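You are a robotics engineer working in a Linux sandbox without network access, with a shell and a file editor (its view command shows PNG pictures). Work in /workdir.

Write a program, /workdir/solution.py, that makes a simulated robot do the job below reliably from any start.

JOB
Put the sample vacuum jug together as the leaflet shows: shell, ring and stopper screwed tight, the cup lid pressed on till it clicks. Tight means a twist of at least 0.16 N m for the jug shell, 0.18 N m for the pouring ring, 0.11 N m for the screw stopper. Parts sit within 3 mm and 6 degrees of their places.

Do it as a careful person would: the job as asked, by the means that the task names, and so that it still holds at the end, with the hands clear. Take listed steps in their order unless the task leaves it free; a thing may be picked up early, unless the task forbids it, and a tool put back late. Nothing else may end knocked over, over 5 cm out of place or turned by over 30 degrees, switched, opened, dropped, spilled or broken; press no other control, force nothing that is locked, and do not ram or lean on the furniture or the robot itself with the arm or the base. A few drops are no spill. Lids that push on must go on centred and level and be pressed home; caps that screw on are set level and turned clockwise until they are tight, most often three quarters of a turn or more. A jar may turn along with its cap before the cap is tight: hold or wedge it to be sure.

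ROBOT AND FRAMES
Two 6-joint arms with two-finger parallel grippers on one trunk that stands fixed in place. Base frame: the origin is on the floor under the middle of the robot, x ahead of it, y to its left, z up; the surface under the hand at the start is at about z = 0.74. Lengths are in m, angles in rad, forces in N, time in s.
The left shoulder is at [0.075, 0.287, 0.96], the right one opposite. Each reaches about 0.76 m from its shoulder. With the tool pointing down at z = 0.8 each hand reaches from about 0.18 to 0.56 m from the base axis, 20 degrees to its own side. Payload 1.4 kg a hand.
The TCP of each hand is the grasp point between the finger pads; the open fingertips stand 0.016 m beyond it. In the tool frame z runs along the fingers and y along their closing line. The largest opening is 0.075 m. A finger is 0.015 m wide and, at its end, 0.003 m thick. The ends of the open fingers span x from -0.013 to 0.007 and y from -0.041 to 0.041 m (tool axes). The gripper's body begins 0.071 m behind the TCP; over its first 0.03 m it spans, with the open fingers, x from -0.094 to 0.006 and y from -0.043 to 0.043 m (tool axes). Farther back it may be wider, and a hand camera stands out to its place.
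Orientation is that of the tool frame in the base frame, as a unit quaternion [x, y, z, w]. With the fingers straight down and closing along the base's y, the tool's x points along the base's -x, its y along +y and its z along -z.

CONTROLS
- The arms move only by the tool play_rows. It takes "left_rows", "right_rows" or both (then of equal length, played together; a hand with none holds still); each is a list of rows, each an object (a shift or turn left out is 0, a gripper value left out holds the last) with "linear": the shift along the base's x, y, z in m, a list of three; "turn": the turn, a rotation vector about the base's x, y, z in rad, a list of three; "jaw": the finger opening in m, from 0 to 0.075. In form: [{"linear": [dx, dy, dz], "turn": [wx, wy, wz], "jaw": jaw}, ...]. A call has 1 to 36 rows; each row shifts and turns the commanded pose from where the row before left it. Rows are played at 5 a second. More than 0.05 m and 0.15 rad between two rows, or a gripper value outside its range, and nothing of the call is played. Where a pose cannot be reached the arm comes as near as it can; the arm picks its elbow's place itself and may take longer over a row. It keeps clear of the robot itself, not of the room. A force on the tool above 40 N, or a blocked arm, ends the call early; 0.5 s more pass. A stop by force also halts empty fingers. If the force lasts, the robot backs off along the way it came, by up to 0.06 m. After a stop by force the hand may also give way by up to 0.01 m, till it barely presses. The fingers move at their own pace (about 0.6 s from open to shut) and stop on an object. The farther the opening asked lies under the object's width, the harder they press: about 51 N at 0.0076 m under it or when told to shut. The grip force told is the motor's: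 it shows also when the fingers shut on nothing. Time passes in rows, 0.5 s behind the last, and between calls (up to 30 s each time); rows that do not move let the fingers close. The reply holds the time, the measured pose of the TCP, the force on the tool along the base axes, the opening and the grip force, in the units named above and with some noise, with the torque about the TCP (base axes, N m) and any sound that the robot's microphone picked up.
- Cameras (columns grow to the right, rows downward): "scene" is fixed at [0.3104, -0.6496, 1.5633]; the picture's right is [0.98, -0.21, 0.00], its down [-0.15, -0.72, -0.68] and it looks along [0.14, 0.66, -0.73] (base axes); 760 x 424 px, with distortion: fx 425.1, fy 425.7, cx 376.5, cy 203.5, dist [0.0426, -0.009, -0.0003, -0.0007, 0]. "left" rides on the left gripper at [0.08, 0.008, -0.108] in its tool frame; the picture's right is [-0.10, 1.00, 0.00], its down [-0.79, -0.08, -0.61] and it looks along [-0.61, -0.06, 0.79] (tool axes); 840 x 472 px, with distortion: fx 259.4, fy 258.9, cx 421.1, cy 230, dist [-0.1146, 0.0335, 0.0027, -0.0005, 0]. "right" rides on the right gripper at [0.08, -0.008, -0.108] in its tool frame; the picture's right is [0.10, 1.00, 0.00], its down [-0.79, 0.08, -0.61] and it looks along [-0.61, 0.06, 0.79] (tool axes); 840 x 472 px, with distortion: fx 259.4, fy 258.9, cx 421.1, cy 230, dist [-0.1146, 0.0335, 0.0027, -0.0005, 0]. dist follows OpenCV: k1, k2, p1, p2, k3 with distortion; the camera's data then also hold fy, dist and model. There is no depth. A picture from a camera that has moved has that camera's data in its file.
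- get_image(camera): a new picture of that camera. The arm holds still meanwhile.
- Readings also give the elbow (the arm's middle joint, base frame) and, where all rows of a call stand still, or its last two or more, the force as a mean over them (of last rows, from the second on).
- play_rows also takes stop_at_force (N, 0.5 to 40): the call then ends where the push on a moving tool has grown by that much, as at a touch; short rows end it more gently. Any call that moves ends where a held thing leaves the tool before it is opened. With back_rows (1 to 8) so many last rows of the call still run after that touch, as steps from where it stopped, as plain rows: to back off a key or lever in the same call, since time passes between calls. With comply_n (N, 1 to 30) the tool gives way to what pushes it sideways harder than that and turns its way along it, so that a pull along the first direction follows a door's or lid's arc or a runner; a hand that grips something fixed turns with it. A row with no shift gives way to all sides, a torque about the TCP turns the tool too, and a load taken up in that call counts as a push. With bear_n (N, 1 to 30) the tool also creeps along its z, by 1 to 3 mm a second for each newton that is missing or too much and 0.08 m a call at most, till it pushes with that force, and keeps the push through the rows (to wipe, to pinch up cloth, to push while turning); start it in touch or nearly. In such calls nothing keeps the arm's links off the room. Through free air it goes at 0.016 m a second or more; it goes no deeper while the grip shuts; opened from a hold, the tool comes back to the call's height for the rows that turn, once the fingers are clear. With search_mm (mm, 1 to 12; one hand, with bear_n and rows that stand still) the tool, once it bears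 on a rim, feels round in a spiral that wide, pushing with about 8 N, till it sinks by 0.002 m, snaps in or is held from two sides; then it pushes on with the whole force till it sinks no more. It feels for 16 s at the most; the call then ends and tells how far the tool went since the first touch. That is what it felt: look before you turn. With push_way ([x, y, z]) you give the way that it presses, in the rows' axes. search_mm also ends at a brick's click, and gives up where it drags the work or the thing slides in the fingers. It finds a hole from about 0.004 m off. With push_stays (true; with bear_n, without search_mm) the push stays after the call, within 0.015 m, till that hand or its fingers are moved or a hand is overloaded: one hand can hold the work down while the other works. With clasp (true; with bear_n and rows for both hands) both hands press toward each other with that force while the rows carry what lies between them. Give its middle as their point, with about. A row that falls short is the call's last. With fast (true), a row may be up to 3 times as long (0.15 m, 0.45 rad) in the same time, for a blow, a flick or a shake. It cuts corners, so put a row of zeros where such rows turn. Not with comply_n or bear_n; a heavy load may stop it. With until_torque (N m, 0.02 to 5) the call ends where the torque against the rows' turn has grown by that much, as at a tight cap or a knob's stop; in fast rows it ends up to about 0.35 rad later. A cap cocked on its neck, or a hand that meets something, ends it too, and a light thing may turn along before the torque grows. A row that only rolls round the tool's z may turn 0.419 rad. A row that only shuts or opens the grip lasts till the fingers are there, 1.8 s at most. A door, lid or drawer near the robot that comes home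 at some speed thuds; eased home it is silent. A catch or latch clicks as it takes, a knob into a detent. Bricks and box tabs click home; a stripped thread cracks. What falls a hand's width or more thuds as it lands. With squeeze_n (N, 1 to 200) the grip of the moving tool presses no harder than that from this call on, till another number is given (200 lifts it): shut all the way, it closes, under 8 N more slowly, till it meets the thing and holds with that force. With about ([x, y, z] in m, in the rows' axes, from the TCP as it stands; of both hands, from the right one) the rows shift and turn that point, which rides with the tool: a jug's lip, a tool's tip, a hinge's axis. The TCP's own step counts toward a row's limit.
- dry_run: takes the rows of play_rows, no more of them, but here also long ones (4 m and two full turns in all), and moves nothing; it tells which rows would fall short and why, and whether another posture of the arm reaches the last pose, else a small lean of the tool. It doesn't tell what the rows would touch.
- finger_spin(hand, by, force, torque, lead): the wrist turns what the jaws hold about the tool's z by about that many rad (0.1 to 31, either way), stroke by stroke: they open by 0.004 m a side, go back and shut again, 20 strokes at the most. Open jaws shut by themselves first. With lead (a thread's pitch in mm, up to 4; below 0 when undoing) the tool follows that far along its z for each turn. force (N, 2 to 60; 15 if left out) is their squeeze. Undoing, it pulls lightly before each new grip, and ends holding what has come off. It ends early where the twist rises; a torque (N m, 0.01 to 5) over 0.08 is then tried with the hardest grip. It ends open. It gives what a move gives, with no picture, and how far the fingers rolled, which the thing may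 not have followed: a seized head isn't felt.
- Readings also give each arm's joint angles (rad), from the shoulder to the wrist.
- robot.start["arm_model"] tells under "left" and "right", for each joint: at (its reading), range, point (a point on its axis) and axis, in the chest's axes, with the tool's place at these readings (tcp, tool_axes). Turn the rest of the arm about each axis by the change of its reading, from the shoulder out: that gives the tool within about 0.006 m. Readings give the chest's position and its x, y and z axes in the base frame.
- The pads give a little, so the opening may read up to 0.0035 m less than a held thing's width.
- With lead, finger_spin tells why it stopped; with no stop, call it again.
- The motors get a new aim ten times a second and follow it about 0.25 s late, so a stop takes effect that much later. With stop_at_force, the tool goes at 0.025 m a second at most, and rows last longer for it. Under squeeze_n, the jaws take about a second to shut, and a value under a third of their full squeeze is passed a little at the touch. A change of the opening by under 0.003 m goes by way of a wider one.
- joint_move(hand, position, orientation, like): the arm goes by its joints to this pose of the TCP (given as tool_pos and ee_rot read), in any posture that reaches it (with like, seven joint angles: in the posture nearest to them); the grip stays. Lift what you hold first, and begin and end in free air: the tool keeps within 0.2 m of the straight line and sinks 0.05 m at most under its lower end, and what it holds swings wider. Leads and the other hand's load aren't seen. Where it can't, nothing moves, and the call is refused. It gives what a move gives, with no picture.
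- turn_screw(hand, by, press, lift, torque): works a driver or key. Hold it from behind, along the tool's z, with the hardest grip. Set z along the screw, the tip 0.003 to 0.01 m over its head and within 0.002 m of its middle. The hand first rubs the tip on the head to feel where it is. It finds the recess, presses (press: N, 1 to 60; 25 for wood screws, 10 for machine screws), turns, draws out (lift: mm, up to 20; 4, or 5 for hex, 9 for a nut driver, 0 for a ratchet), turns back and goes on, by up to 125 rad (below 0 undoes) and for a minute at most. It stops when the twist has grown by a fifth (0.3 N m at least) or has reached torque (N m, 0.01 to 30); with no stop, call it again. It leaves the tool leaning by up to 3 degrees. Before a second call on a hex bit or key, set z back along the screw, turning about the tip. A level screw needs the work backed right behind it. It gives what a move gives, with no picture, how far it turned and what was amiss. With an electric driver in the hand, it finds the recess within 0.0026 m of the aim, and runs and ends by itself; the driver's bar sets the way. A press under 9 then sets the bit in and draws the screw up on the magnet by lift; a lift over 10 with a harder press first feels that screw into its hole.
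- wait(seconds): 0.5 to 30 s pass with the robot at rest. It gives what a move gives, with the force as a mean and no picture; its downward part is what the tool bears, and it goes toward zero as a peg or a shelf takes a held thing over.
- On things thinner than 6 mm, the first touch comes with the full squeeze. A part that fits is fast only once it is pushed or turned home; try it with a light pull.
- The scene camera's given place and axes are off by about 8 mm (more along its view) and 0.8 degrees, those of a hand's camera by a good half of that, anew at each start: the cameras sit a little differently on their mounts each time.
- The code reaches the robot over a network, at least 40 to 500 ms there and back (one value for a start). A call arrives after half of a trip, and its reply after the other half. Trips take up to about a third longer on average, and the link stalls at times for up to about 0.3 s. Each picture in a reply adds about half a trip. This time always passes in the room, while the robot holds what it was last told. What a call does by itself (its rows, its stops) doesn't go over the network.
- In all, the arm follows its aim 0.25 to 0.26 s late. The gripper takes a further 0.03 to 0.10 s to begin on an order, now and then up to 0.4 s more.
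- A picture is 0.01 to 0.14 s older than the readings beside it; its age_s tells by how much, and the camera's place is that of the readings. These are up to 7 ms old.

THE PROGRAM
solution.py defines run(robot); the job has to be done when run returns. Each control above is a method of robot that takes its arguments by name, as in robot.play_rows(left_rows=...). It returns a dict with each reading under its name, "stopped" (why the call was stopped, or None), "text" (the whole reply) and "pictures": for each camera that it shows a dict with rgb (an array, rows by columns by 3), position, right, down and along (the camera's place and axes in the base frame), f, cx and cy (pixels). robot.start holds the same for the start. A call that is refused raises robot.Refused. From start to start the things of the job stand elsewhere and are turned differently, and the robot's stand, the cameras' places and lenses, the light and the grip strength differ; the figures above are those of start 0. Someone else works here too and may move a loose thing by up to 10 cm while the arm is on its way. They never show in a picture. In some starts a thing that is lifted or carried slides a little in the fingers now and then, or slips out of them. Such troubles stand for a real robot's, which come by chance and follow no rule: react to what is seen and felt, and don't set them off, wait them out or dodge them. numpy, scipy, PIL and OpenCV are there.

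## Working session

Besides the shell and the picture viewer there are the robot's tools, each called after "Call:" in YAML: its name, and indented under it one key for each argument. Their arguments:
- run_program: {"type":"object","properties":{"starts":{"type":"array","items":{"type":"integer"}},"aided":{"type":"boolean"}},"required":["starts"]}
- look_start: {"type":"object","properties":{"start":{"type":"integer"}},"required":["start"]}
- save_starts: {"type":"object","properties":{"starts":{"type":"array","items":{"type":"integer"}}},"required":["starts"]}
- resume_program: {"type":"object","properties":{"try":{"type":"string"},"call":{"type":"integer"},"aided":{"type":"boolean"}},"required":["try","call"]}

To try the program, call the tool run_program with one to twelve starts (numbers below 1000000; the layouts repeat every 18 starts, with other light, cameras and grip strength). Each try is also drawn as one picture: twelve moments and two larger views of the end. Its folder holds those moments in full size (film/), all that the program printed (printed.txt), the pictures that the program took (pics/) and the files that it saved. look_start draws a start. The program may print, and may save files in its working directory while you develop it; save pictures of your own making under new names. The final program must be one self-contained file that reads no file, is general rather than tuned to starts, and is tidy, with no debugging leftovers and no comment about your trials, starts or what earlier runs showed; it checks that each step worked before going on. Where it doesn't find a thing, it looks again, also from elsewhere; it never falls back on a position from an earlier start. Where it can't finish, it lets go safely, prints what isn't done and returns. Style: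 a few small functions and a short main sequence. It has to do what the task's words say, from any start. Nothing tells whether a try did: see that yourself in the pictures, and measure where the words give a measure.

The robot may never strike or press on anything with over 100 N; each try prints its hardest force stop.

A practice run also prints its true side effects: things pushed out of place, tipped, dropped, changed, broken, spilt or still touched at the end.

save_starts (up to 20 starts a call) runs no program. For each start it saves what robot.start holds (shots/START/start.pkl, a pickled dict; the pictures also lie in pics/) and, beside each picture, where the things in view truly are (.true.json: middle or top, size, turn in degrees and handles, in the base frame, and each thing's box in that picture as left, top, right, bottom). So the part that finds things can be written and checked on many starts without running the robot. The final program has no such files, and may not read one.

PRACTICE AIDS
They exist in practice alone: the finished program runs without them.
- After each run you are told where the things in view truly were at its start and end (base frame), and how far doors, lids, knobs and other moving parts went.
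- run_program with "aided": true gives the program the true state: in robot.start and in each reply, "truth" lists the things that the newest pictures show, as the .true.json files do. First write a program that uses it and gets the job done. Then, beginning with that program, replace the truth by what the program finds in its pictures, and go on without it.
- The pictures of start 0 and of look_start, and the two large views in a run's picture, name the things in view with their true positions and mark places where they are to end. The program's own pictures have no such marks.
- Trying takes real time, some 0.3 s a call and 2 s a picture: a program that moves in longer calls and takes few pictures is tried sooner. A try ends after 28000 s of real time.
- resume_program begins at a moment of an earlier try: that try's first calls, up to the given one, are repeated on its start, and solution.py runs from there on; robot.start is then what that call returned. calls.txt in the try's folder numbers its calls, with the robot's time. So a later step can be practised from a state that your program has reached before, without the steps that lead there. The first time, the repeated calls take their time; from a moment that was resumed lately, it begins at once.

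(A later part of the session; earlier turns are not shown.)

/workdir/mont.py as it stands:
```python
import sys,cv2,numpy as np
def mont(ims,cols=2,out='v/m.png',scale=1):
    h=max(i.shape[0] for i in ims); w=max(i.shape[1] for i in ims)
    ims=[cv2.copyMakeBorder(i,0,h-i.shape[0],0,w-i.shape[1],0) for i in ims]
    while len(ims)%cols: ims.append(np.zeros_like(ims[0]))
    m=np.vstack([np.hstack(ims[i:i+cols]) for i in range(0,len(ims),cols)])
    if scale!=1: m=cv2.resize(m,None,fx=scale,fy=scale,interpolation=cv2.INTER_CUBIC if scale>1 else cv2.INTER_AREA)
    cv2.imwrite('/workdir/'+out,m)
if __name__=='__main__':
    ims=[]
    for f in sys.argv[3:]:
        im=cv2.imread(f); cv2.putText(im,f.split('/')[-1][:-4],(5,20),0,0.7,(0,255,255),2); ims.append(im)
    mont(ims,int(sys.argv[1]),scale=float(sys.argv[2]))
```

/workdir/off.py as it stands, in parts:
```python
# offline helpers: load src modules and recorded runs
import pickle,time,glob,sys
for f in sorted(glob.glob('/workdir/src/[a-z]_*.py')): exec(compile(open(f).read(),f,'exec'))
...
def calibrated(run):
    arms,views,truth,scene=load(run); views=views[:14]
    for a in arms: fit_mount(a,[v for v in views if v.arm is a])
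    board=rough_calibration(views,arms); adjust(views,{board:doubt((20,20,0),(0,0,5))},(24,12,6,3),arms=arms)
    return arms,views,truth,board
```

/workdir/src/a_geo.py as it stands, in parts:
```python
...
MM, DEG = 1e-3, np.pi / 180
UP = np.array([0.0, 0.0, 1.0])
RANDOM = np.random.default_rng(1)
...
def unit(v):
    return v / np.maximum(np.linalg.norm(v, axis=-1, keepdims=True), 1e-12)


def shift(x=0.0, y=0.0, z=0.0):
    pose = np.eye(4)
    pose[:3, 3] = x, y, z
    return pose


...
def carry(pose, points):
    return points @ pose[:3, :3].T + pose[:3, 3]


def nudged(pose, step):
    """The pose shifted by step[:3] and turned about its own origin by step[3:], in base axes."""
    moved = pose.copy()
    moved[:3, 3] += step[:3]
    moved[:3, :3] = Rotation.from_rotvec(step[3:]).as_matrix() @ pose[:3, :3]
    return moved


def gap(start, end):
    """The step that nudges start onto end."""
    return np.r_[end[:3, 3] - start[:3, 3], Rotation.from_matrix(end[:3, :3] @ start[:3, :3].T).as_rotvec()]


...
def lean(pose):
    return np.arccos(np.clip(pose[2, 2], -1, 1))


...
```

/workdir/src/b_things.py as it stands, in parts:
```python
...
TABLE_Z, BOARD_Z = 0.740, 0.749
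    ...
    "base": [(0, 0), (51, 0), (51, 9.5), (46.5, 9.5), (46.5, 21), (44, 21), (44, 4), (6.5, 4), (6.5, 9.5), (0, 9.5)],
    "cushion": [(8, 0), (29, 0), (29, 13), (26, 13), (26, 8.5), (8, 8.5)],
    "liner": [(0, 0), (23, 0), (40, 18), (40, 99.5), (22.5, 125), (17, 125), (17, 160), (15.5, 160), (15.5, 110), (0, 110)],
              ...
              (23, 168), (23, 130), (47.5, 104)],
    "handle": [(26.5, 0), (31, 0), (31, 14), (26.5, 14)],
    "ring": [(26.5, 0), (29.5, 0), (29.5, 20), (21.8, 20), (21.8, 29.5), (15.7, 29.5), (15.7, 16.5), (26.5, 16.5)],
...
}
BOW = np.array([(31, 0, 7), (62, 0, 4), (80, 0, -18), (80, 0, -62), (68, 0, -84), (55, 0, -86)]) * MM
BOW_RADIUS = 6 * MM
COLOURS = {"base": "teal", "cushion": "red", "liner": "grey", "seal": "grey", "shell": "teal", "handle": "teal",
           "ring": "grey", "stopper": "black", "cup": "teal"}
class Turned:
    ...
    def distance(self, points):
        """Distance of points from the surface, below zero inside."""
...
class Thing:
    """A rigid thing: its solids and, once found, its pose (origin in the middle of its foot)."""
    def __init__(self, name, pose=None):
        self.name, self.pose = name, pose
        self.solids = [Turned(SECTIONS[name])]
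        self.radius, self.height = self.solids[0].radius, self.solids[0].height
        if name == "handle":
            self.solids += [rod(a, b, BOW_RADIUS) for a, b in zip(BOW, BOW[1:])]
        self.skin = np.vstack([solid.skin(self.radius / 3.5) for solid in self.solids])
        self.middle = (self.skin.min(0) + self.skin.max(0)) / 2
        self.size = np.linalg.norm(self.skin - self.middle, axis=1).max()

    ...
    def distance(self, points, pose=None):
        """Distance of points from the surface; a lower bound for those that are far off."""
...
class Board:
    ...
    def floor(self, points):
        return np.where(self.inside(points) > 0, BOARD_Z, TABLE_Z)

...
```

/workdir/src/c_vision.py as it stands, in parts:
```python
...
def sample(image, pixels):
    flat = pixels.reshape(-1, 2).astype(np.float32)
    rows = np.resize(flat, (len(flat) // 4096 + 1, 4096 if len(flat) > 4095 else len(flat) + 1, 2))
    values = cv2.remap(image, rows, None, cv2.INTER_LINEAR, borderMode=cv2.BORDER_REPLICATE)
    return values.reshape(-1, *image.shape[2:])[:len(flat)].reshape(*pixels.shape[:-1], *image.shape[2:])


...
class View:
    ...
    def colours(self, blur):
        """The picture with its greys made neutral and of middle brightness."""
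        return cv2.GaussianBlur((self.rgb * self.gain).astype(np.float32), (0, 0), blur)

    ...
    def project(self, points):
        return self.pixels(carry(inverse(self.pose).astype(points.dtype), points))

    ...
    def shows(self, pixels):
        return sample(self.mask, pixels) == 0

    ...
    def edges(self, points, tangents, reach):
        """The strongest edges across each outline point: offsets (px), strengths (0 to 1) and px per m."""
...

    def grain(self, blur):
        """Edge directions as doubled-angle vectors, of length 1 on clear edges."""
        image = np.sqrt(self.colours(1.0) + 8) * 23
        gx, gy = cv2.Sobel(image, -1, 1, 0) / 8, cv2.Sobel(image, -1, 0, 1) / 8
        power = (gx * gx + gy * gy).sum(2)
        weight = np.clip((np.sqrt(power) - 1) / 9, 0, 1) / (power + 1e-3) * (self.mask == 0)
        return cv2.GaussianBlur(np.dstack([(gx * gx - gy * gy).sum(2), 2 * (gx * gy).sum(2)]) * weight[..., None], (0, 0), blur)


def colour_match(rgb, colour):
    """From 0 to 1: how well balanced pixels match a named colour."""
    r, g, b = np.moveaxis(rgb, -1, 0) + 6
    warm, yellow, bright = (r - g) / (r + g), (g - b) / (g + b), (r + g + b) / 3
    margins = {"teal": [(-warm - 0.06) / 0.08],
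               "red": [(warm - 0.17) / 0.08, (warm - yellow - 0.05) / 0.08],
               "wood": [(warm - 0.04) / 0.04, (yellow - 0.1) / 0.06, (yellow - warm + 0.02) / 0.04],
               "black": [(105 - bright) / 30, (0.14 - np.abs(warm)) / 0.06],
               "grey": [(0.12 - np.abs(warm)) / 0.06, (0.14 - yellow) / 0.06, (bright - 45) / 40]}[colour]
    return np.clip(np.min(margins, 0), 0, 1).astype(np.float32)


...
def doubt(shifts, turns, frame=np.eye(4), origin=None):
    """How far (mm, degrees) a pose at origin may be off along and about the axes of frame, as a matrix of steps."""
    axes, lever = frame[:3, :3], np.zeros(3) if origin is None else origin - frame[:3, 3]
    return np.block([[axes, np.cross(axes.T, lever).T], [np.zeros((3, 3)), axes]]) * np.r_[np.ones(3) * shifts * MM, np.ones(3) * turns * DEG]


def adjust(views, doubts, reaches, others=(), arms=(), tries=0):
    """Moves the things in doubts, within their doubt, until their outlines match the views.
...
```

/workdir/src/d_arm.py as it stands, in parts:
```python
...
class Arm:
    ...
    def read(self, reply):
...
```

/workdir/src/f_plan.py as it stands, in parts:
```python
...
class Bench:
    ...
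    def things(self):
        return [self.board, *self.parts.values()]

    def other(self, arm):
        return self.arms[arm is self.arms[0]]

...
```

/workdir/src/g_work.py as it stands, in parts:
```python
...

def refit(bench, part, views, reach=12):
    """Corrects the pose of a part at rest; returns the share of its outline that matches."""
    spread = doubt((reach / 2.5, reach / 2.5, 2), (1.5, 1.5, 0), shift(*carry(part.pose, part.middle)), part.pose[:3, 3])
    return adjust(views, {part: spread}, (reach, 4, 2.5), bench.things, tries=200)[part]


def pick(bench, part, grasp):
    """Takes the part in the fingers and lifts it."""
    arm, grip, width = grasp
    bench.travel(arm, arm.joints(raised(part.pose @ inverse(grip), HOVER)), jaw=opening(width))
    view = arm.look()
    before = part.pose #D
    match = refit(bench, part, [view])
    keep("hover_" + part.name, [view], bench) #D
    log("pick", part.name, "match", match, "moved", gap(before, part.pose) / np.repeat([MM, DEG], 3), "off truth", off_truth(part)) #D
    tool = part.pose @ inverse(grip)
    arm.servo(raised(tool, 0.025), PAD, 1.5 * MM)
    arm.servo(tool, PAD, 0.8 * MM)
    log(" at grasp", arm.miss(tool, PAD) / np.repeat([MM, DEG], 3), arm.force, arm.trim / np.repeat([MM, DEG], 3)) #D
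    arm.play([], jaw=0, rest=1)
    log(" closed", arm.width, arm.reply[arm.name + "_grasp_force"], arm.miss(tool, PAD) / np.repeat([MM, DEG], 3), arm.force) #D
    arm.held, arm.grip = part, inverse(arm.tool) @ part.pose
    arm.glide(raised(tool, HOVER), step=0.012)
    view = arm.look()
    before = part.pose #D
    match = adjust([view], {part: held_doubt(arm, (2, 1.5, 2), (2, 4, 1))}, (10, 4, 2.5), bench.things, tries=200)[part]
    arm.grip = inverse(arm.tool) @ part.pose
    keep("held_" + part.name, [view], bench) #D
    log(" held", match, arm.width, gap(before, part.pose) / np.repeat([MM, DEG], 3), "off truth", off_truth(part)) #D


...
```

View /workdir/v/m.png

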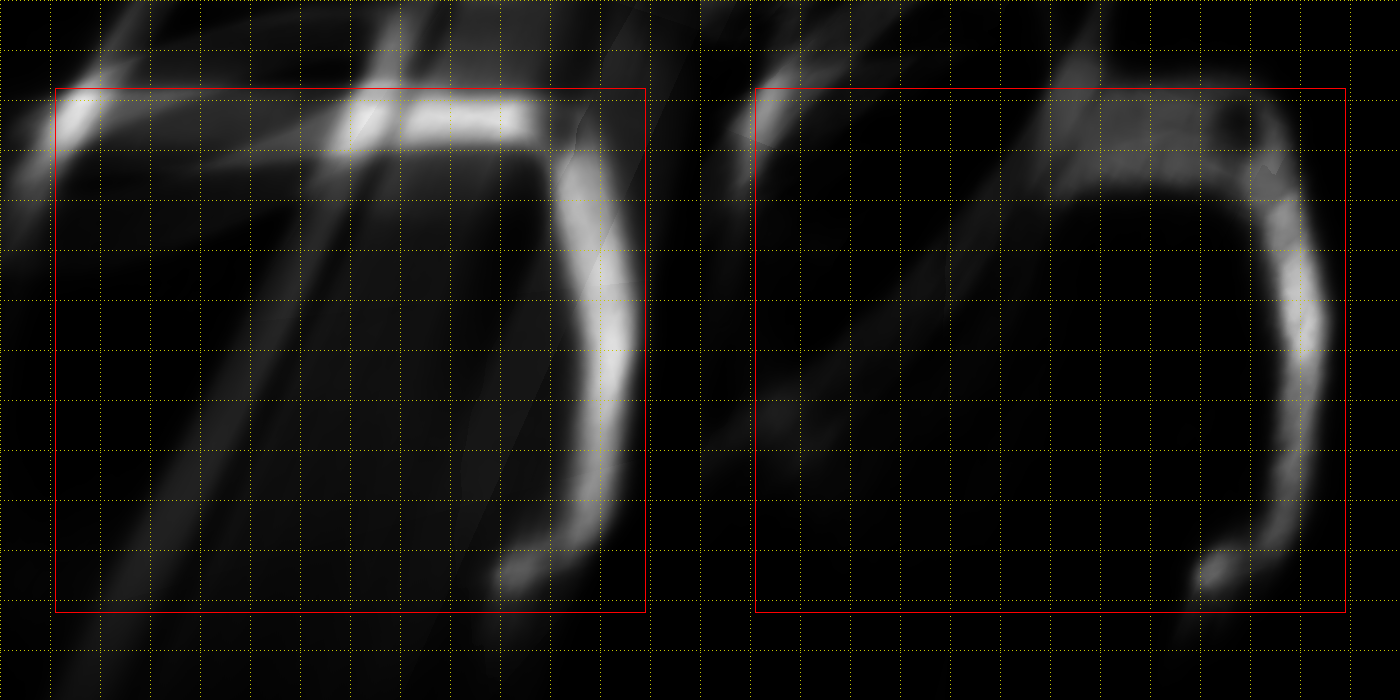

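```bash
cd /workdir && python3 - <<'EOF'
p='/workdir/src/b_things.py'; s=open(p).read()
s=s.replace('"handle": [(26.5, 0), (31, 0), (31, 14), (26.5, 14)]','"handle": [(26.7, 0), (31, 0), (31, 12), (26.7, 12)]')
s=s.replace("BOW = np.array([(31, 0, 7), (62, 0, 4), (80, 0, -18), (80, 0, -62), (68, 0, -84), (55, 0, -86)]) * MM\nBOW_RADIUS = 6 * MM","BOW = np.array([(31, 0, 6), (70, 0, 6), (80.5, 0, -38), (75.5, 0, -78), (60, 0, -87)]) * MM\nBOW_RADIUS = 5.8 * MM")
s=s.replace('"cushion": [(8, 0), (29, 0), (29, 13), (26, 13), (26, 8.5), (8, 8.5)]','"cushion": [(8, 0), (29, 0), (29, 13), (26.5, 13), (26.5, 10), (8, 10)]')
s=s.replace("self.skin = np.vstack([solid.skin(self.radius / 3.5) for solid in self.solids])","self.skin = np.vstack([solid.skin(self.radius / 3.5) for solid in self.solids])")
open(p,'w').write(s)
p='/workdir/src/c_vision.py'; s=open(p).read()
a=s.index('    def grain(self'); b=s.index('def colour_match')
s=s[:a]+'''    def evidence(self, colour):
        """From 0 to 1 for each pixel: whether it may show a part of this colour. Grey parts show by their edges."""
        image = self.colours(0.9)
        match = colour_match(image, colour)
        if colour != "grey":
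            return match
        slope = np.sqrt(sum((cv2.Sobel(np.sqrt(image + 8), -1, *way) ** 2).sum(2) for way in ((1, 0), (0, 1))))
        return cv2.GaussianBlur(np.clip((slope - 0.6) / 2.2, 0, 1) * cv2.erode(match, np.ones((5, 5))), (0, 0), 1.5)


'''+s[b:]
open(p,'w').write(s)
EOF
cat > src/e_find.py <<'EOF'
# ---------------------------------------------------------------- finding the parts

# Joint angles, the same for either arm, that hold the hand well above everything on the table.
SURVEY = np.array([(-0.54, 0.14, 1.52, 1.38, 1.52, -0.54), (-0.24, 0.45, 1.15, 1.13, 1.75, -0.77), (0.22, 0.62, 0.88, 1.35, 1.6, -0.6),
                   (0.65, 0.35, 1.25, 1.10, 1.80, 0.98), (0.92, 0.40, 1.28, 1.38, 1.60, -0.38), (0.42, 0.06, 1.68, 1.38, 1.25, 0.30),
                   (-0.05, -0.22, 1.75, 1.28, 1.19, -1.1)])
PARKED = np.array([-0.93, -0.07, 1.72, 1.30, 1.57, -0.42])
VOXEL = 4 * MM


class Evidence:
    """For the voxels over the table, how well the views agree that a thing of one colour fills them."""

    def __init__(self, views, colour, board):
        self.board, self.corner = board, np.array([0.16, board.pose[1, 3] - 0.62, TABLE_Z + VOXEL / 2])
        self.places = (np.indices((170, 320, 46)).transpose(1, 2, 3, 0) * VOXEL + self.corner).astype(np.float32)
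        total = weights = 0
        for view in views:
            seen = (view.mask == 0).astype(np.float32)
            both = sample(np.dstack([view.evidence(colour) * seen, seen]), view.project(self.places))
            nearness = 1 / np.linalg.norm(self.places[:, :, :1] - view.pose[:3, 3].astype(np.float32), axis=3)
            total, weights = total + both[..., 0] * nearness, weights + both[..., 1] * nearness
        self.values = (total / (weights + 1)) ** 2

    def rule_out(self, things):
        likely = self.values > 0.02
        for thing in things:
            self.values[likely] *= thing.distance(self.places[likely]) > (0 if thing is self.board else 6 * MM)

    def at(self, points):
        cells = np.clip(((points - self.corner) / VOXEL).round().astype(int), 0, np.array(self.values.shape) - 1)
        return self.values[cells[..., 0], cells[..., 1], cells[..., 2]]

    def guesses(self, part, turns, spin):
        """The best poses, well apart, in which the part could rest; turns are its likely attitudes, spin their doubt."""
        skin = part.skin[RANDOM.permutation(len(part.skin))[:110]]
        chance = np.minimum(self.values, 0.4).ravel().astype(float) ** 3 + 1e-15
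        seeds = self.places.reshape(-1, 3)[RANDOM.choice(len(chance), len(turns), p=chance / chance.sum())]
        places = seeds - turns.apply(skin[RANDOM.integers(len(skin), size=len(turns))])
        for spread in (1, 0.7, 0.5, 0.35, 0.25, 0.15, 0):
            points = skin @ turns.as_matrix().transpose(0, 2, 1) + places[:, None]
            rise = (self.board.floor(points) - points[..., 2]).max(1)
            places, points = places + rise[:, None] * UP, points + rise[:, None, None] * UP
            middles = points.mean(1)
            outward = unit((points - middles[:, None]) * (1, 1, 0))
            scores = (self.at(points) - 0.5 * self.at(points + part.radius * 0.6 * outward)).mean(1)
            order = np.argsort(-scores)
            kinds = np.c_[middles[:, :2] // 0.03, turns.apply(UP) // 0.8][order]
            best = order[np.sort(np.unique(kinds, axis=0, return_index=True)[1])[:60]]
            picks, noise = np.repeat(best, 60), RANDOM.normal(size=(60 * len(best), 6)) * (np.arange(60 * len(best)) % 60 > 0)[:, None] * spread
            wobble = Rotation.from_rotvec(noise[:, 3:] * spin)
            places = middles[picks] + wobble.apply(places[picks] - middles[picks]) + noise[:, :3] * 0.012
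            turns = wobble * turns[picks]
        poses = [shift(*place) @ nudged(np.eye(4), np.r_[0, 0, 0, way]) for place, way in zip(places[::60], turns[::60].as_rotvec())]
        distinct = []
        for pose in poses:
            if all(np.linalg.norm(gap(pose, other)[:3]) > 0.015 or pose[:3, 2] @ other[:3, 2] < 0.8 for other in distinct):
                distinct.append(pose)
        return distinct[:6]


def attitudes(part, upright):
    """Random attitudes in which the part may rest, and the doubt in them."""
    if part.name == "handle":
        return Rotation.random(30000, RANDOM), np.full(3, 0.25)
    tips = RANDOM.choice([0] if upright else [np.pi / 2, np.pi], 6000)
    return Rotation.from_euler("ZY", np.c_[RANDOM.uniform(-np.pi, np.pi, len(tips)), tips]), np.array([0.03, 0.03, 0.25])


def colour_share(part, views):
    """How much of the part's place has its colour in the views."""
    shares = []
    for view in views:
        pixels = view.project(carry(part.pose, part.skin))
        shares += list(colour_match(sample(view.colours(0.8), pixels[view.shows(pixels)]), COLOURS[part.name]))
    return np.sum(shares) / (len(shares) + 1)


def refit(part, views, others, reach=12, tilt=1.5):
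    """Corrects the pose of a part at rest; returns how well it matches, from 0 to 1."""
    middle = shift(*carry(part.pose, part.middle))
    spin = tilt * (part.name == "handle" or 45 * DEG < lean(part.pose) < 135 * DEG) * 2
    spread = doubt(np.array([reach / 2.5, reach / 2.5, 2]), np.array([tilt, tilt, spin]), middle, part.pose[:3, 3])
    match = adjust(views, {part: spread}, (reach, 4, 2.5), others, tries=200)[part]
    return match * min(1, colour_share(part, views) / 0.5)


def find(part, evidence, views, others):
    """Searches the table for the part and sets its pose; returns how well it matches."""
    evidence.rule_out(others)
    found = []
    for upright in (True, False):
        for part.pose in evidence.guesses(part, *attitudes(part, upright)):
            near = sorted((view for view in views if view.shows(view.project(carry(part.pose, part.middle[None])))[0]),
                          key=lambda view: np.linalg.norm(view.pose[:3, 3] - part.pose[:3, 3]))[:7]
            found.append((refit(part, near, others, 7, 6), part.pose))
        match, part.pose = max(found, key=lambda pair: pair[0])
        log("  find", part.name, upright, np.round([m for m, _ in found], 2)) #D
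        if match > 0.5:
            break
    return match


EOF
python3 - <<'EOF'
p='/workdir/src/g_work.py'; s=open(p).read()
a=s.index('def refit('); b=s.index('def pick(')
s=s[:a]+s[b:]
s=s.replace("match = refit(bench, part, [view])","match = refit(part, [view], bench.things)")
open(p,'w').write(s)
EOF
cat > t18.py <<'EOF'
from off import *
log=print if os.environ.get('V') else (lambda *a:None)
for run in sys.argv[1:]:
    arms,views,truth,board=calibrated(run); things=[board]; ev={}; o=run+' '; t0=time.time()
    for n in ('shell','base','cup','handle','cushion','stopper','liner','ring','seal'):
        c=COLOURS[n]
        if c not in ev: ev={c:Evidence(views,c,board)}
        p=Thing(n); m=find(p,ev[c],views,things); things.append(p)
        e=np.linalg.norm(carry(p.pose,p.middle)-truth[n]['centre'])/MM; dt=lean(p.pose)/DEG-truth[n]['tilt']
        o+=f"{n[:3]} {m:.2f} {e:.0f}mm {dt:+.0f}{' BAD' if e>6 or abs(dt)>8 else ''}| "
    print(o,round(time.time()-t0))
    pickle.dump({t.name:t.pose for t in things},open(f'runs/{run}/found.pkl','wb'))
EOF
sed -i 's/^import pickle,time,glob,sys/import pickle,time,glob,sys,os/' off.py; V=1 python3 t18.py 004_start0
```

```text
Traceback (most recent call last):
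  File "/workdir/t18.py", line 8, in <module>
    p=Thing(n); m=find(p,ev[c],views,things); things.append(p)
                  ~~~~^^^^^^^^^^^^^^^^^^^^^^
  File "/workdir/src/e_find.py", line 98, in find
    log("  find", part.name, upright, np.round([m for m, _ in found], 2)) #D
    ^^^
NameError: name 'log' is not defined
```

```bash
cd /workdir && ls -la . src runs && wc -l src/*.py
```

```text
.:
total 272
drwxr-xr-x  9 agent agent  4096 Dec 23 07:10 .
drwxr-xr-x 22 root  root   4096 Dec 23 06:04 ..
drwxr-xr-x  2 agent agent  4096 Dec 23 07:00 __pycache__
-rw-r--r--  1 agent agent  3655 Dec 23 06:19 ba0.py
-rw-r--r--  1 agent agent  3767 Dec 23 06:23 ba1.py
-rw-r--r--  1 agent agent   815 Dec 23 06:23 ba2.py
-rw-r--r--  1 agent agent  4857 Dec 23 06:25 ba3.py
-rw-r--r--  1 agent agent  1076 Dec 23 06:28 ba4.py
-rwxr-xr-x  1 agent agent   133 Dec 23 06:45 build.sh
-rw-r--r--  1 agent agent  1227 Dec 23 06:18 dv.py
-rw-r--r--  1 agent agent  1084 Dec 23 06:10 e1.py
-rw-r--r--  1 agent agent  1360 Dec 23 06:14 e2.py
-rw-r--r--  1 agent agent   642 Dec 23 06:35 e3.py
-rw-r--r--  1 agent agent  2281 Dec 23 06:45 e4.py
-rw-r--r--  1 agent agent  1610 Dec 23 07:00 e5.py
-rw-r--r--  1 agent agent  4624 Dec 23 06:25 ef.py
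-rw-r--r--  1 agent agent  2153 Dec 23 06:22 em.py
-rw-r--r--  1 agent agent  1319 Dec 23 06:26 em2.py
-rw-r--r--  1 agent agent  1639 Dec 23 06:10 kin.py
-rw-r--r--  1 agent agent   828 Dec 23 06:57 lay.py
-rw-r--r--  1 agent agent  2437 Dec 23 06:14 lib0.py
-rw-r--r--  1 agent agent   728 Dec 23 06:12 mont.py
-rw-r--r--  1 agent agent  2615 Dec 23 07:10 off.py
drwxr-xr-x  2 agent agent  4096 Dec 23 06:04 pics
drwxr-xr-x 11 agent agent  4096 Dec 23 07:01 runs
drwxr-xr-x 20 agent agent  4096 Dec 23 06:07 shots
-rw-r--r--  1 agent agent   681 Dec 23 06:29 show1.py
-rw-r--r--  1 agent agent   697 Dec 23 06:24 show2.py
-rw-r--r--  1 agent agent  2217 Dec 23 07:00 smoke.py
-rw-r--r--  1 agent agent 54747 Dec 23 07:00 solution.py
drwxr-xr-x  2 agent agent  4096 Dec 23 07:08 src
drwxr-xr-x  3 agent agent  4096 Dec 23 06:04 start0
-rw-r--r--  1 agent agent   566 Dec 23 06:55 t1.py
-rw-r--r--  1 agent agent  1250 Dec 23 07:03 t10.py
-rw-r--r--  1 agent agent  1534 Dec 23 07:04 t11.py
-rw-r--r--  1 agent agent  1641 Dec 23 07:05 t12.py
-rw-r--r--  1 agent agent   974 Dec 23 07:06 t13.py
-rw-r--r--  1 agent agent   732 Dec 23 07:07 t14.py
-rw-r--r--  1 agent agent   989 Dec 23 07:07 t15.py
-rw-r--r--  1 agent agent   285 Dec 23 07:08 t16.py
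-rw-r--r--  1 agent agent   847 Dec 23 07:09 t17.py
-rw-r--r--  1 agent agent   738 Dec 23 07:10 t18.py
-rw-r--r--  1 agent agent   885 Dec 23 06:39 t2.py
-rw-r--r--  1 agent agent  2195 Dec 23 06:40 t3.py
-rw-r--r--  1 agent agent  1838 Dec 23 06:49 t4.py
-rw-r--r--  1 agent agent  1174 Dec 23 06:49 t5.py
-rw-r--r--  1 agent agent   735 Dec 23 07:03 t6.py
-rw-r--r--  1 agent agent  1029 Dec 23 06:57 t7.py
-rw-r--r--  1 agent agent   987 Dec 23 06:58 t8.py
-rw-r--r--  1 agent agent   423 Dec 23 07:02 t9.py
-rw-r--r--  1 agent agent  1035 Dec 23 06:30 tri.py
drwxr-xr-x  2 agent agent  4096 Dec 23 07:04 v

runs:
total 44
drwxr-xr-x 11 agent agent 4096 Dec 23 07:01 .
drwxr-xr-x  9 agent agent 4096 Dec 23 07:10 ..
drwxr-xr-x  4 agent agent 4096 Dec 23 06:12 002_start0
drwxr-xr-x  4 agent agent 4096 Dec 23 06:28 003_start0
drwxr-xr-x  4 agent agent 4096 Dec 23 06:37 004_start0
drwxr-xr-x  4 agent agent 4096 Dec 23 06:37 004_start11
drwxr-xr-x  4 agent agent 4096 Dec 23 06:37 004_start14
drwxr-xr-x  4 agent agent 4096 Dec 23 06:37 004_start7
drwxr-xr-x  4 agent agent 4096 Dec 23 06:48 005_start20
drwxr-xr-x  3 agent agent 4096 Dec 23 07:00 006_start20
drwxr-xr-x  5 agent agent 4096 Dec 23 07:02 007_start20

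src:
total 80
drwxr-xr-x 2 agent agent  4096 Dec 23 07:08 .
drwxr-xr-x 9 agent agent  4096 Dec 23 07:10 ..
-rw-r--r-- 1 agent agent  4463 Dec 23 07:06 a_geo.py
-rw-r--r-- 1 agent agent  9861 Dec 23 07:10 b_things.py
-rw-r--r-- 1 agent agent 14586 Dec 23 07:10 c_vision.py
-rw-r--r-- 1 agent agent  7054 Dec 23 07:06 d_arm.py
-rw-r--r-- 1 agent agent  3070 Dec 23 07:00 dev.py
-rw-r--r-- 1 agent agent  5902 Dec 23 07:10 e_find.py
-rw-r--r-- 1 agent agent  7693 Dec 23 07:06 f_plan.py
-rw-r--r-- 1 agent agent  6006 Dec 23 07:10 g_work.py
  120 src/a_geo.py
  171 src/b_things.py
  258 src/c_vision.py
  129 src/d_arm.py
   64 src/dev.py
  103 src/e_find.py
  142 src/f_plan.py
  126 src/g_work.py
 1113 total
```

```bash
cd /workdir && cat src/a_geo.py src/b_things.py
```

```text
"""Puts the sample vacuum jug together in the order of its leaflet.

Both arms are first calibrated against the work board with their own cameras. Every part is then
found by matching its outline, picked up, measured in the fingers, set on the jug and checked.
"""
import collections
import itertools

import cv2
import numpy as np
from scipy.optimize import least_squares
from scipy.spatial.distance import cdist
from scipy.spatial.transform import Rotation

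MM, DEG = 1e-3, np.pi / 180
UP = np.array([0.0, 0.0, 1.0])
RANDOM = np.random.default_rng(1)


class Trouble(Exception):
    """A step did not work out."""


# ---------------------------------------------------------------- poses (4 x 4 matrices)

def unit(v):
    return v / np.maximum(np.linalg.norm(v, axis=-1, keepdims=True), 1e-12)


def shift(x=0.0, y=0.0, z=0.0):
    pose = np.eye(4)
    pose[:3, 3] = x, y, z
    return pose


def turn(axis, angle):
    i, j = (axis + 1) % 3, (axis + 2) % 3
    pose = np.eye(4)
    pose[i, i] = pose[j, j] = np.cos(angle)
    pose[j, i], pose[i, j] = np.sin(angle), -np.sin(angle)
    return pose


def inverse(pose):
    back = np.eye(4)
    back[:3, :3] = pose[:3, :3].T
    back[:3, 3] = -pose[:3, 3] @ pose[:3, :3]
    return back


def carry(pose, points):
    return points @ pose[:3, :3].T + pose[:3, 3]


def nudged(pose, step):
    """The pose shifted by step[:3] and turned about its own origin by step[3:], in base axes."""
    moved = pose.copy()
    moved[:3, 3] += step[:3]
    moved[:3, :3] = Rotation.from_rotvec(step[3:]).as_matrix() @ pose[:3, :3]
    return moved


def gap(start, end):
    """The step that nudges start onto end."""
    return np.r_[end[:3, 3] - start[:3, 3], Rotation.from_matrix(end[:3, :3] @ start[:3, :3].T).as_rotvec()]


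def aligned(pose, axis):
    """The pose turned by the shortest way until its z lies along axis."""
    normal = np.cross(pose[:3, 2], axis)
    angle = np.arctan2(np.linalg.norm(normal), pose[:3, 2] @ axis)
    return nudged(pose, np.r_[0, 0, 0, (unit(normal) if normal.any() else pose[:3, 0]) * angle])


def lean(pose):
    return np.arccos(np.clip(pose[2, 2], -1, 1))


# ---------------------------------------------------------------- the arms' kinematics

SIDE = {"left": 1, "right": -1}
JOINT_LOW = np.array([-2.583, -1.535, 0.035, -1.535, 0.035, -2.059])
JOINT_HIGH = np.array([3.019, 2.059, 3.054, 1.535, 3.106, 2.059])
UPPER_ARM, FOREARM, FOREARM_BEND, WRIST, HAND, CRANK = 0.264, 0.25224, 0.24017, 0.074, 0.1663, 0.044


def links(side, q):
    """Poses of the shoulder, elbow, wrist, hand and tool at joint angles q."""
    shoulder = shift(0.06, 0.3 * side, 0.96) @ turn(2, -side * q[0]) @ shift(0.02) @ turn(1, q[1])
    elbow = shoulder @ shift(z=UPPER_ARM) @ turn(1, q[2] - FOREARM_BEND)
    wrist = elbow @ shift(z=FOREARM) @ turn(1, q[3] + FOREARM_BEND)
    hand = wrist @ shift(z=WRIST) @ turn(0, -side * (q[4] - np.pi / 2))
    return shoulder, elbow, wrist, hand, hand @ turn(2, -side * q[5]) @ shift(CRANK, 0, HAND)


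def joints_for(side, tool):
    """Joint angles for a tool pose; a pose out of reach gives a straight arm."""
    centre = tool[:3, 3] - CRANK * tool[:3, 0] - HAND * tool[:3, 2] - (0.06, 0.3 * side, 0.96)
    yaw = np.arctan2(centre[1], centre[0])
    m = turn(2, -yaw) @ tool
    pitch = np.arctan2(m[0, 2], m[2, 2]) % (2 * np.pi)
    out, up = np.hypot(*centre[:2]) - 0.02 - WRIST * np.sin(pitch), centre[2] - WRIST * np.cos(pitch)
    bend = np.arccos(np.clip((out ** 2 + up ** 2 - UPPER_ARM ** 2 - FOREARM ** 2) / (2 * UPPER_ARM * FOREARM), -1, 1))
    lift = np.arctan2(out, up) - np.arctan2(FOREARM * np.sin(bend), UPPER_ARM + FOREARM * np.cos(bend))
    return np.array([-side * yaw, lift, bend + FOREARM_BEND, pitch - lift - bend - FOREARM_BEND,
                     np.pi / 2 + side * np.arcsin(np.clip(m[1, 2], -1, 1)), -side * np.arctan2(m[1, 0], m[1, 1])])


def sag(q):
    """How far the joints give under the arm's own weight, unseen by their readings."""
    upper_arm, forearm, hand = np.sin([q[1], q[1] + q[2] - FOREARM_BEND, q[1] + q[2] + q[3]]) * (1, 1, np.sin(q[4]))
    elbow = 0.25 * forearm + 0.08 * hand
    return np.array([0, 0.41 * upper_arm + elbow - 0.6, elbow - 0.15, 0.48 * hand, 0, 0]) * DEG


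def tool_pose(place, yaw=0.0, pitch=0.0, roll=0.0):
    """Fingers down, then leaning away from the robot by pitch and to the side by roll."""
    return shift(*place) @ turn(2, yaw) @ turn(0, roll) @ turn(1, np.pi - pitch)


# ---------------------------------------------------------------- the things and their shapes

TABLE_Z, BOARD_Z = 0.740, 0.749
BOARD_HALF = np.array([0.16, 0.44])
FIXTURES = {"post": (-0.010, -0.190), "socket": (-0.125, -0.275)}  # on the board, from its middle

# Sections of the turned shapes: (radius, height) in mm, counter-clockwise.
SECTIONS = {
    "base": [(0, 0), (51, 0), (51, 9.5), (46.5, 9.5), (46.5, 21), (44, 21), (44, 4), (6.5, 4), (6.5, 9.5), (0, 9.5)],
    "cushion": [(8, 0), (29, 0), (29, 13), (26.5, 13), (26.5, 10), (8, 10)],
    "liner": [(0, 0), (23, 0), (40, 18), (40, 99.5), (22.5, 125), (17, 125), (17, 160), (15.5, 160), (15.5, 110), (0, 110)],
    "seal": [(18.2, 0), (22.4, 0), (22.4, 12), (18.2, 12)],
    "shell": [(47.5, 0), (50.5, 0), (50.5, 104), (48.5, 112), (44.5, 119), (30.5, 138), (25.7, 138), (25.7, 168),
              (23, 168), (23, 130), (47.5, 104)],
    "handle": [(26.7, 0), (31, 0), (31, 12), (26.7, 12)],
    "ring": [(26.5, 0), (29.5, 0), (29.5, 20), (21.8, 20), (21.8, 29.5), (15.7, 29.5), (15.7, 16.5), (26.5, 16.5)],
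    "stopper": [(0, 0), (13, 0), (13, 30), (19, 30), (19, 45.5), (0, 45.5)],
    "cup": [(24, 0), (27, 0), (27, 34), (0, 34), (0, 31), (24, 31)],
    "post": [(0, 0), (50.2, 0), (50.2, 22), (30.7, 22), (30.7, 95), (25.3, 95), (25.3, 111), (0, 111)],
    "socket": [(14, 0), (20, 0), (20, 12), (14, 12)],
}
BOW = np.array([(31, 0, 6), (70, 0, 6), (80.5, 0, -38), (75.5, 0, -78), (60, 0, -87)]) * MM
BOW_RADIUS = 5.8 * MM
COLOURS = {"base": "teal", "cushion": "red", "liner": "grey", "seal": "grey", "shell": "teal", "handle": "teal",
           "ring": "grey", "stopper": "black", "cup": "teal"}


class Turned:
    """A solid of revolution about the z axis of its frame."""

    def __init__(self, section, frame=np.eye(4)):
        self.corners, self.frame = np.array(section, float) * MM, frame
        self.sides = np.roll(self.corners, -1, 0) - self.corners
        self.ways = unit(self.sides)
        self.normals = self.ways[:, ::-1] * (1, -1)
        self.radius, self.height = self.corners.max(0)

    def hides(self, points, eye):
        """Which of the points lie behind the solid, seen from eye."""
        back = inverse(self.frame)
        p = carry(back, points)
        ray = carry(back, eye) - p
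        rise = np.where(np.abs(self.sides[:, 1]) < 1e-6, 1e-6, self.sides[:, 1])
        slope, above = self.sides[:, 0] / rise, p[:, 2:] - self.corners[:, 1]
        r0, r1 = self.corners[:, 0] + slope * above, slope * ray[:, 2:]
        a = (ray[:, :2] ** 2).sum(1)[:, None] - r1 * r1
        b = (p[:, :2] * ray[:, :2]).sum(1)[:, None] - r0 * r1
        square = b * b - a * ((p[:, :2] ** 2).sum(1)[:, None] - r0 * r0)
        t = (np.sqrt(np.maximum(square, 0)) * np.array([-1, 1])[:, None, None] - b) / (a + 1e-30)
        along = (above + t * ray[:, 2:]) / rise
        return ((square > 0) & (t > 0) & (t < 1) & (along >= 0) & (along <= 1)).any((0, 2))

    def outline(self, eye, step):
        """Points on the rims and flanks seen from eye, with their tangents and outward normals."""
        x, y, z = carry(inverse(self.frame), eye)
        facing, rows = np.arctan2(y, x), []
        for i, (corner, side, way, normal) in enumerate(zip(self.corners, self.sides, self.ways, self.normals)):
            if corner[0] > 0 and way @ self.ways[i - 1] < 0.85:
                angles = facing + np.linspace(0, 2 * np.pi, max(8, int(2 * np.pi * corner[0] / step)), endpoint=False)
                rows.append(np.c_[angles, np.tile([*corner, 0, 0, 1, *unit(normal + self.normals[i - 1])], (len(angles), 1))])
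            graze = (normal @ corner - normal[1] * z) / (normal[0] * np.hypot(x, y) + 1e-12)
            if normal[0] > 1e-3 and abs(graze) < 1:
                count = max(1, int(np.linalg.norm(side) / step))
                spots = corner + ((np.arange(count) + 0.5) / count)[:, None] * side
                for angle in facing + np.arccos(graze) * np.array([1, -1]):
                    rows.append(np.c_[np.full(count, angle), spots, np.tile([*way, 0, *normal], (count, 1))])
        angle, r, h, tr, th, around, nr, nh = np.vstack(rows).T[:, :, None]
        out = np.c_[np.cos(angle), np.sin(angle), 0 * angle]
        axes = self.frame[:3, :3].T
        return (carry(self.frame, r * out + h * UP), (tr * out + th * UP + around * np.cross(UP, out)) @ axes,
                (nr * out + nh * UP) @ axes)

    def skin(self, step):
        """Points spread over the surface."""
        rings = [corner + side * f for corner, side in zip(self.corners, self.sides)
                 for f in np.arange(0, 1, step / np.linalg.norm(side))]
        return carry(self.frame, np.array([(r * np.cos(a), r * np.sin(a), h) for r, h in rings
                                           for a in np.linspace(0, 2 * np.pi, max(6, int(2 * np.pi * r / step)), endpoint=False)]))

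    def distance(self, points):
        """Distance of points from the surface, below zero inside."""
        p = carry(inverse(self.frame), points)
        rel = np.c_[np.hypot(p[:, 0], p[:, 1]), p[:, 2]][:, None] - self.corners
        along = np.clip((rel * self.sides).sum(2) / (self.sides ** 2).sum(1), 0, 1)
        apart = np.linalg.norm(rel - along[..., None] * self.sides, axis=2)
        apart[:, (self.corners[:, 0] == 0) & (self.sides[:, 0] == 0)] = 1
        level = rel[..., 1] / np.where(self.sides[:, 1] == 0, 1e-12, self.sides[:, 1])
        inside = ((level >= 0) & (level < 1) & (level * self.sides[:, 0] > rel[..., 0])).sum(1) % 2
        return apart.min(1) * (1 - 2 * inside)


def rod(start, end, radius):
    length = np.linalg.norm(end - start) / MM
    return Turned([(0, 0), (radius / MM, 0), (radius / MM, length), (0, length)], aligned(shift(*start), unit(end - start)))


class Thing:
    """A rigid thing: its solids and, once found, its pose (origin in the middle of its foot)."""

    def __init__(self, name, pose=None):
        self.name, self.pose = name, pose
        self.solids = [Turned(SECTIONS[name])]
        self.radius, self.height = self.solids[0].radius, self.solids[0].height
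        if name == "handle":
            self.solids += [rod(a, b, BOW_RADIUS) for a, b in zip(BOW, BOW[1:])]
        self.skin = np.vstack([solid.skin(self.radius / 3.5) for solid in self.solids])
        self.middle = (self.skin.min(0) + self.skin.max(0)) / 2
        self.size = np.linalg.norm(self.skin - self.middle, axis=1).max()

    def hides(self, points, eye, pose=None):
        back = inverse(self.pose if pose is None else pose)
        return np.any([solid.hides(carry(back, points), carry(back, eye)) for solid in self.solids], 0)

    def outline(self, eye, step, pose):
        parts = [solid.outline(carry(inverse(pose), eye), step) for solid in self.solids]
        parts[1:] = [[a[np.abs(part[1] @ solid.frame[:3, 2]) > 0.9] for a in part] for part, solid in zip(parts[1:], self.solids[1:])]
        points, tangents, normals = (np.vstack(column) for column in zip(*parts))
        seen = ~self.hides(carry(pose, points + 0.3 * MM * normals), eye, pose)
        return carry(pose, points[seen]), tangents[seen] @ pose[:3, :3].T

    def distance(self, points, pose=None):
        """Distance of points from the surface; a lower bound for those that are far off."""
        local = carry(inverse(self.pose if pose is None else pose), points)
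        apart = np.linalg.norm(local - self.middle, axis=1) - self.size
        near = apart < 0.08
        if near.any():
            apart[near] = np.min([solid.distance(local[near]) for solid in self.solids], 0)
        return apart


class Board:
    """The work board with its two wooden fixtures; the origin is the middle of its top."""
    name = "board"

    def __init__(self, pose):
        self.pose = pose
        self.fixtures = [(Thing(name), shift(*place)) for name, place in FIXTURES.items()]

    def hides(self, points, eye, pose=None):
        pose = self.pose if pose is None else pose
        return np.any([thing.hides(points, eye, pose @ place) for thing, place in self.fixtures], 0)

    def outline(self, eye, step, pose):
        parts = [thing.outline(eye, step, pose @ place) for thing, place in self.fixtures]
        corners = carry(pose, np.c_[BOARD_HALF * [(-1, -1), (1, -1), (1, 1), (-1, 1)], np.zeros(4)])
        for a, b in zip(corners, np.roll(corners, -1, 0)):
            points, way = np.linspace(a, b, int(np.linalg.norm(b - a) / step / 1.5)), unit(b - a)
            for drop in (0, BOARD_Z - TABLE_Z)[:1 + ((eye - a) @ np.cross(way, UP) > 0.05)]:
                parts.append((points - drop * UP, np.tile(way, (len(points), 1))))
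        points, tangents = (np.vstack(column) for column in zip(*parts))
        seen = ~self.hides(points + 3 * MM * unit(eye - points), eye, pose)
        return points[seen], tangents[seen]

    def inside(self, points):
        """How far points lie within the board's edge, seen from above."""
        return (BOARD_HALF - np.abs(carry(inverse(self.pose), points)[..., :2])).min(-1)

    def floor(self, points):
        return np.where(self.inside(points) > 0, BOARD_Z, TABLE_Z)

    def distance(self, points):
        """Distance from the board and its fixtures, the table, the leaflet behind it, the tub beside it and the robot's platform."""
        x, y, z = (carry(inverse(self.pose), points) + (BOARD_Z - TABLE_Z) * UP).T
        board = np.max([np.abs(x) - BOARD_HALF[0], np.abs(y) - BOARD_HALF[1], z - (BOARD_Z - TABLE_Z)], 0)
        leaflet = np.max([(0.172 + 0.7 * z - x) / 1.22, np.abs(y - 0.04) - 0.23, z - 0.27], 0)
        tub = np.max([y + 0.467, x + 0.075, z - 0.1], 0)
        platform = np.maximum(points[:, 0] - 0.164, points[:, 2] - 0.864)
        fixtures = [thing.distance(points, self.pose @ place) for thing, place in self.fixtures]
        return np.min([z, board, leaflet, tub, platform, *fixtures], 0)
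```

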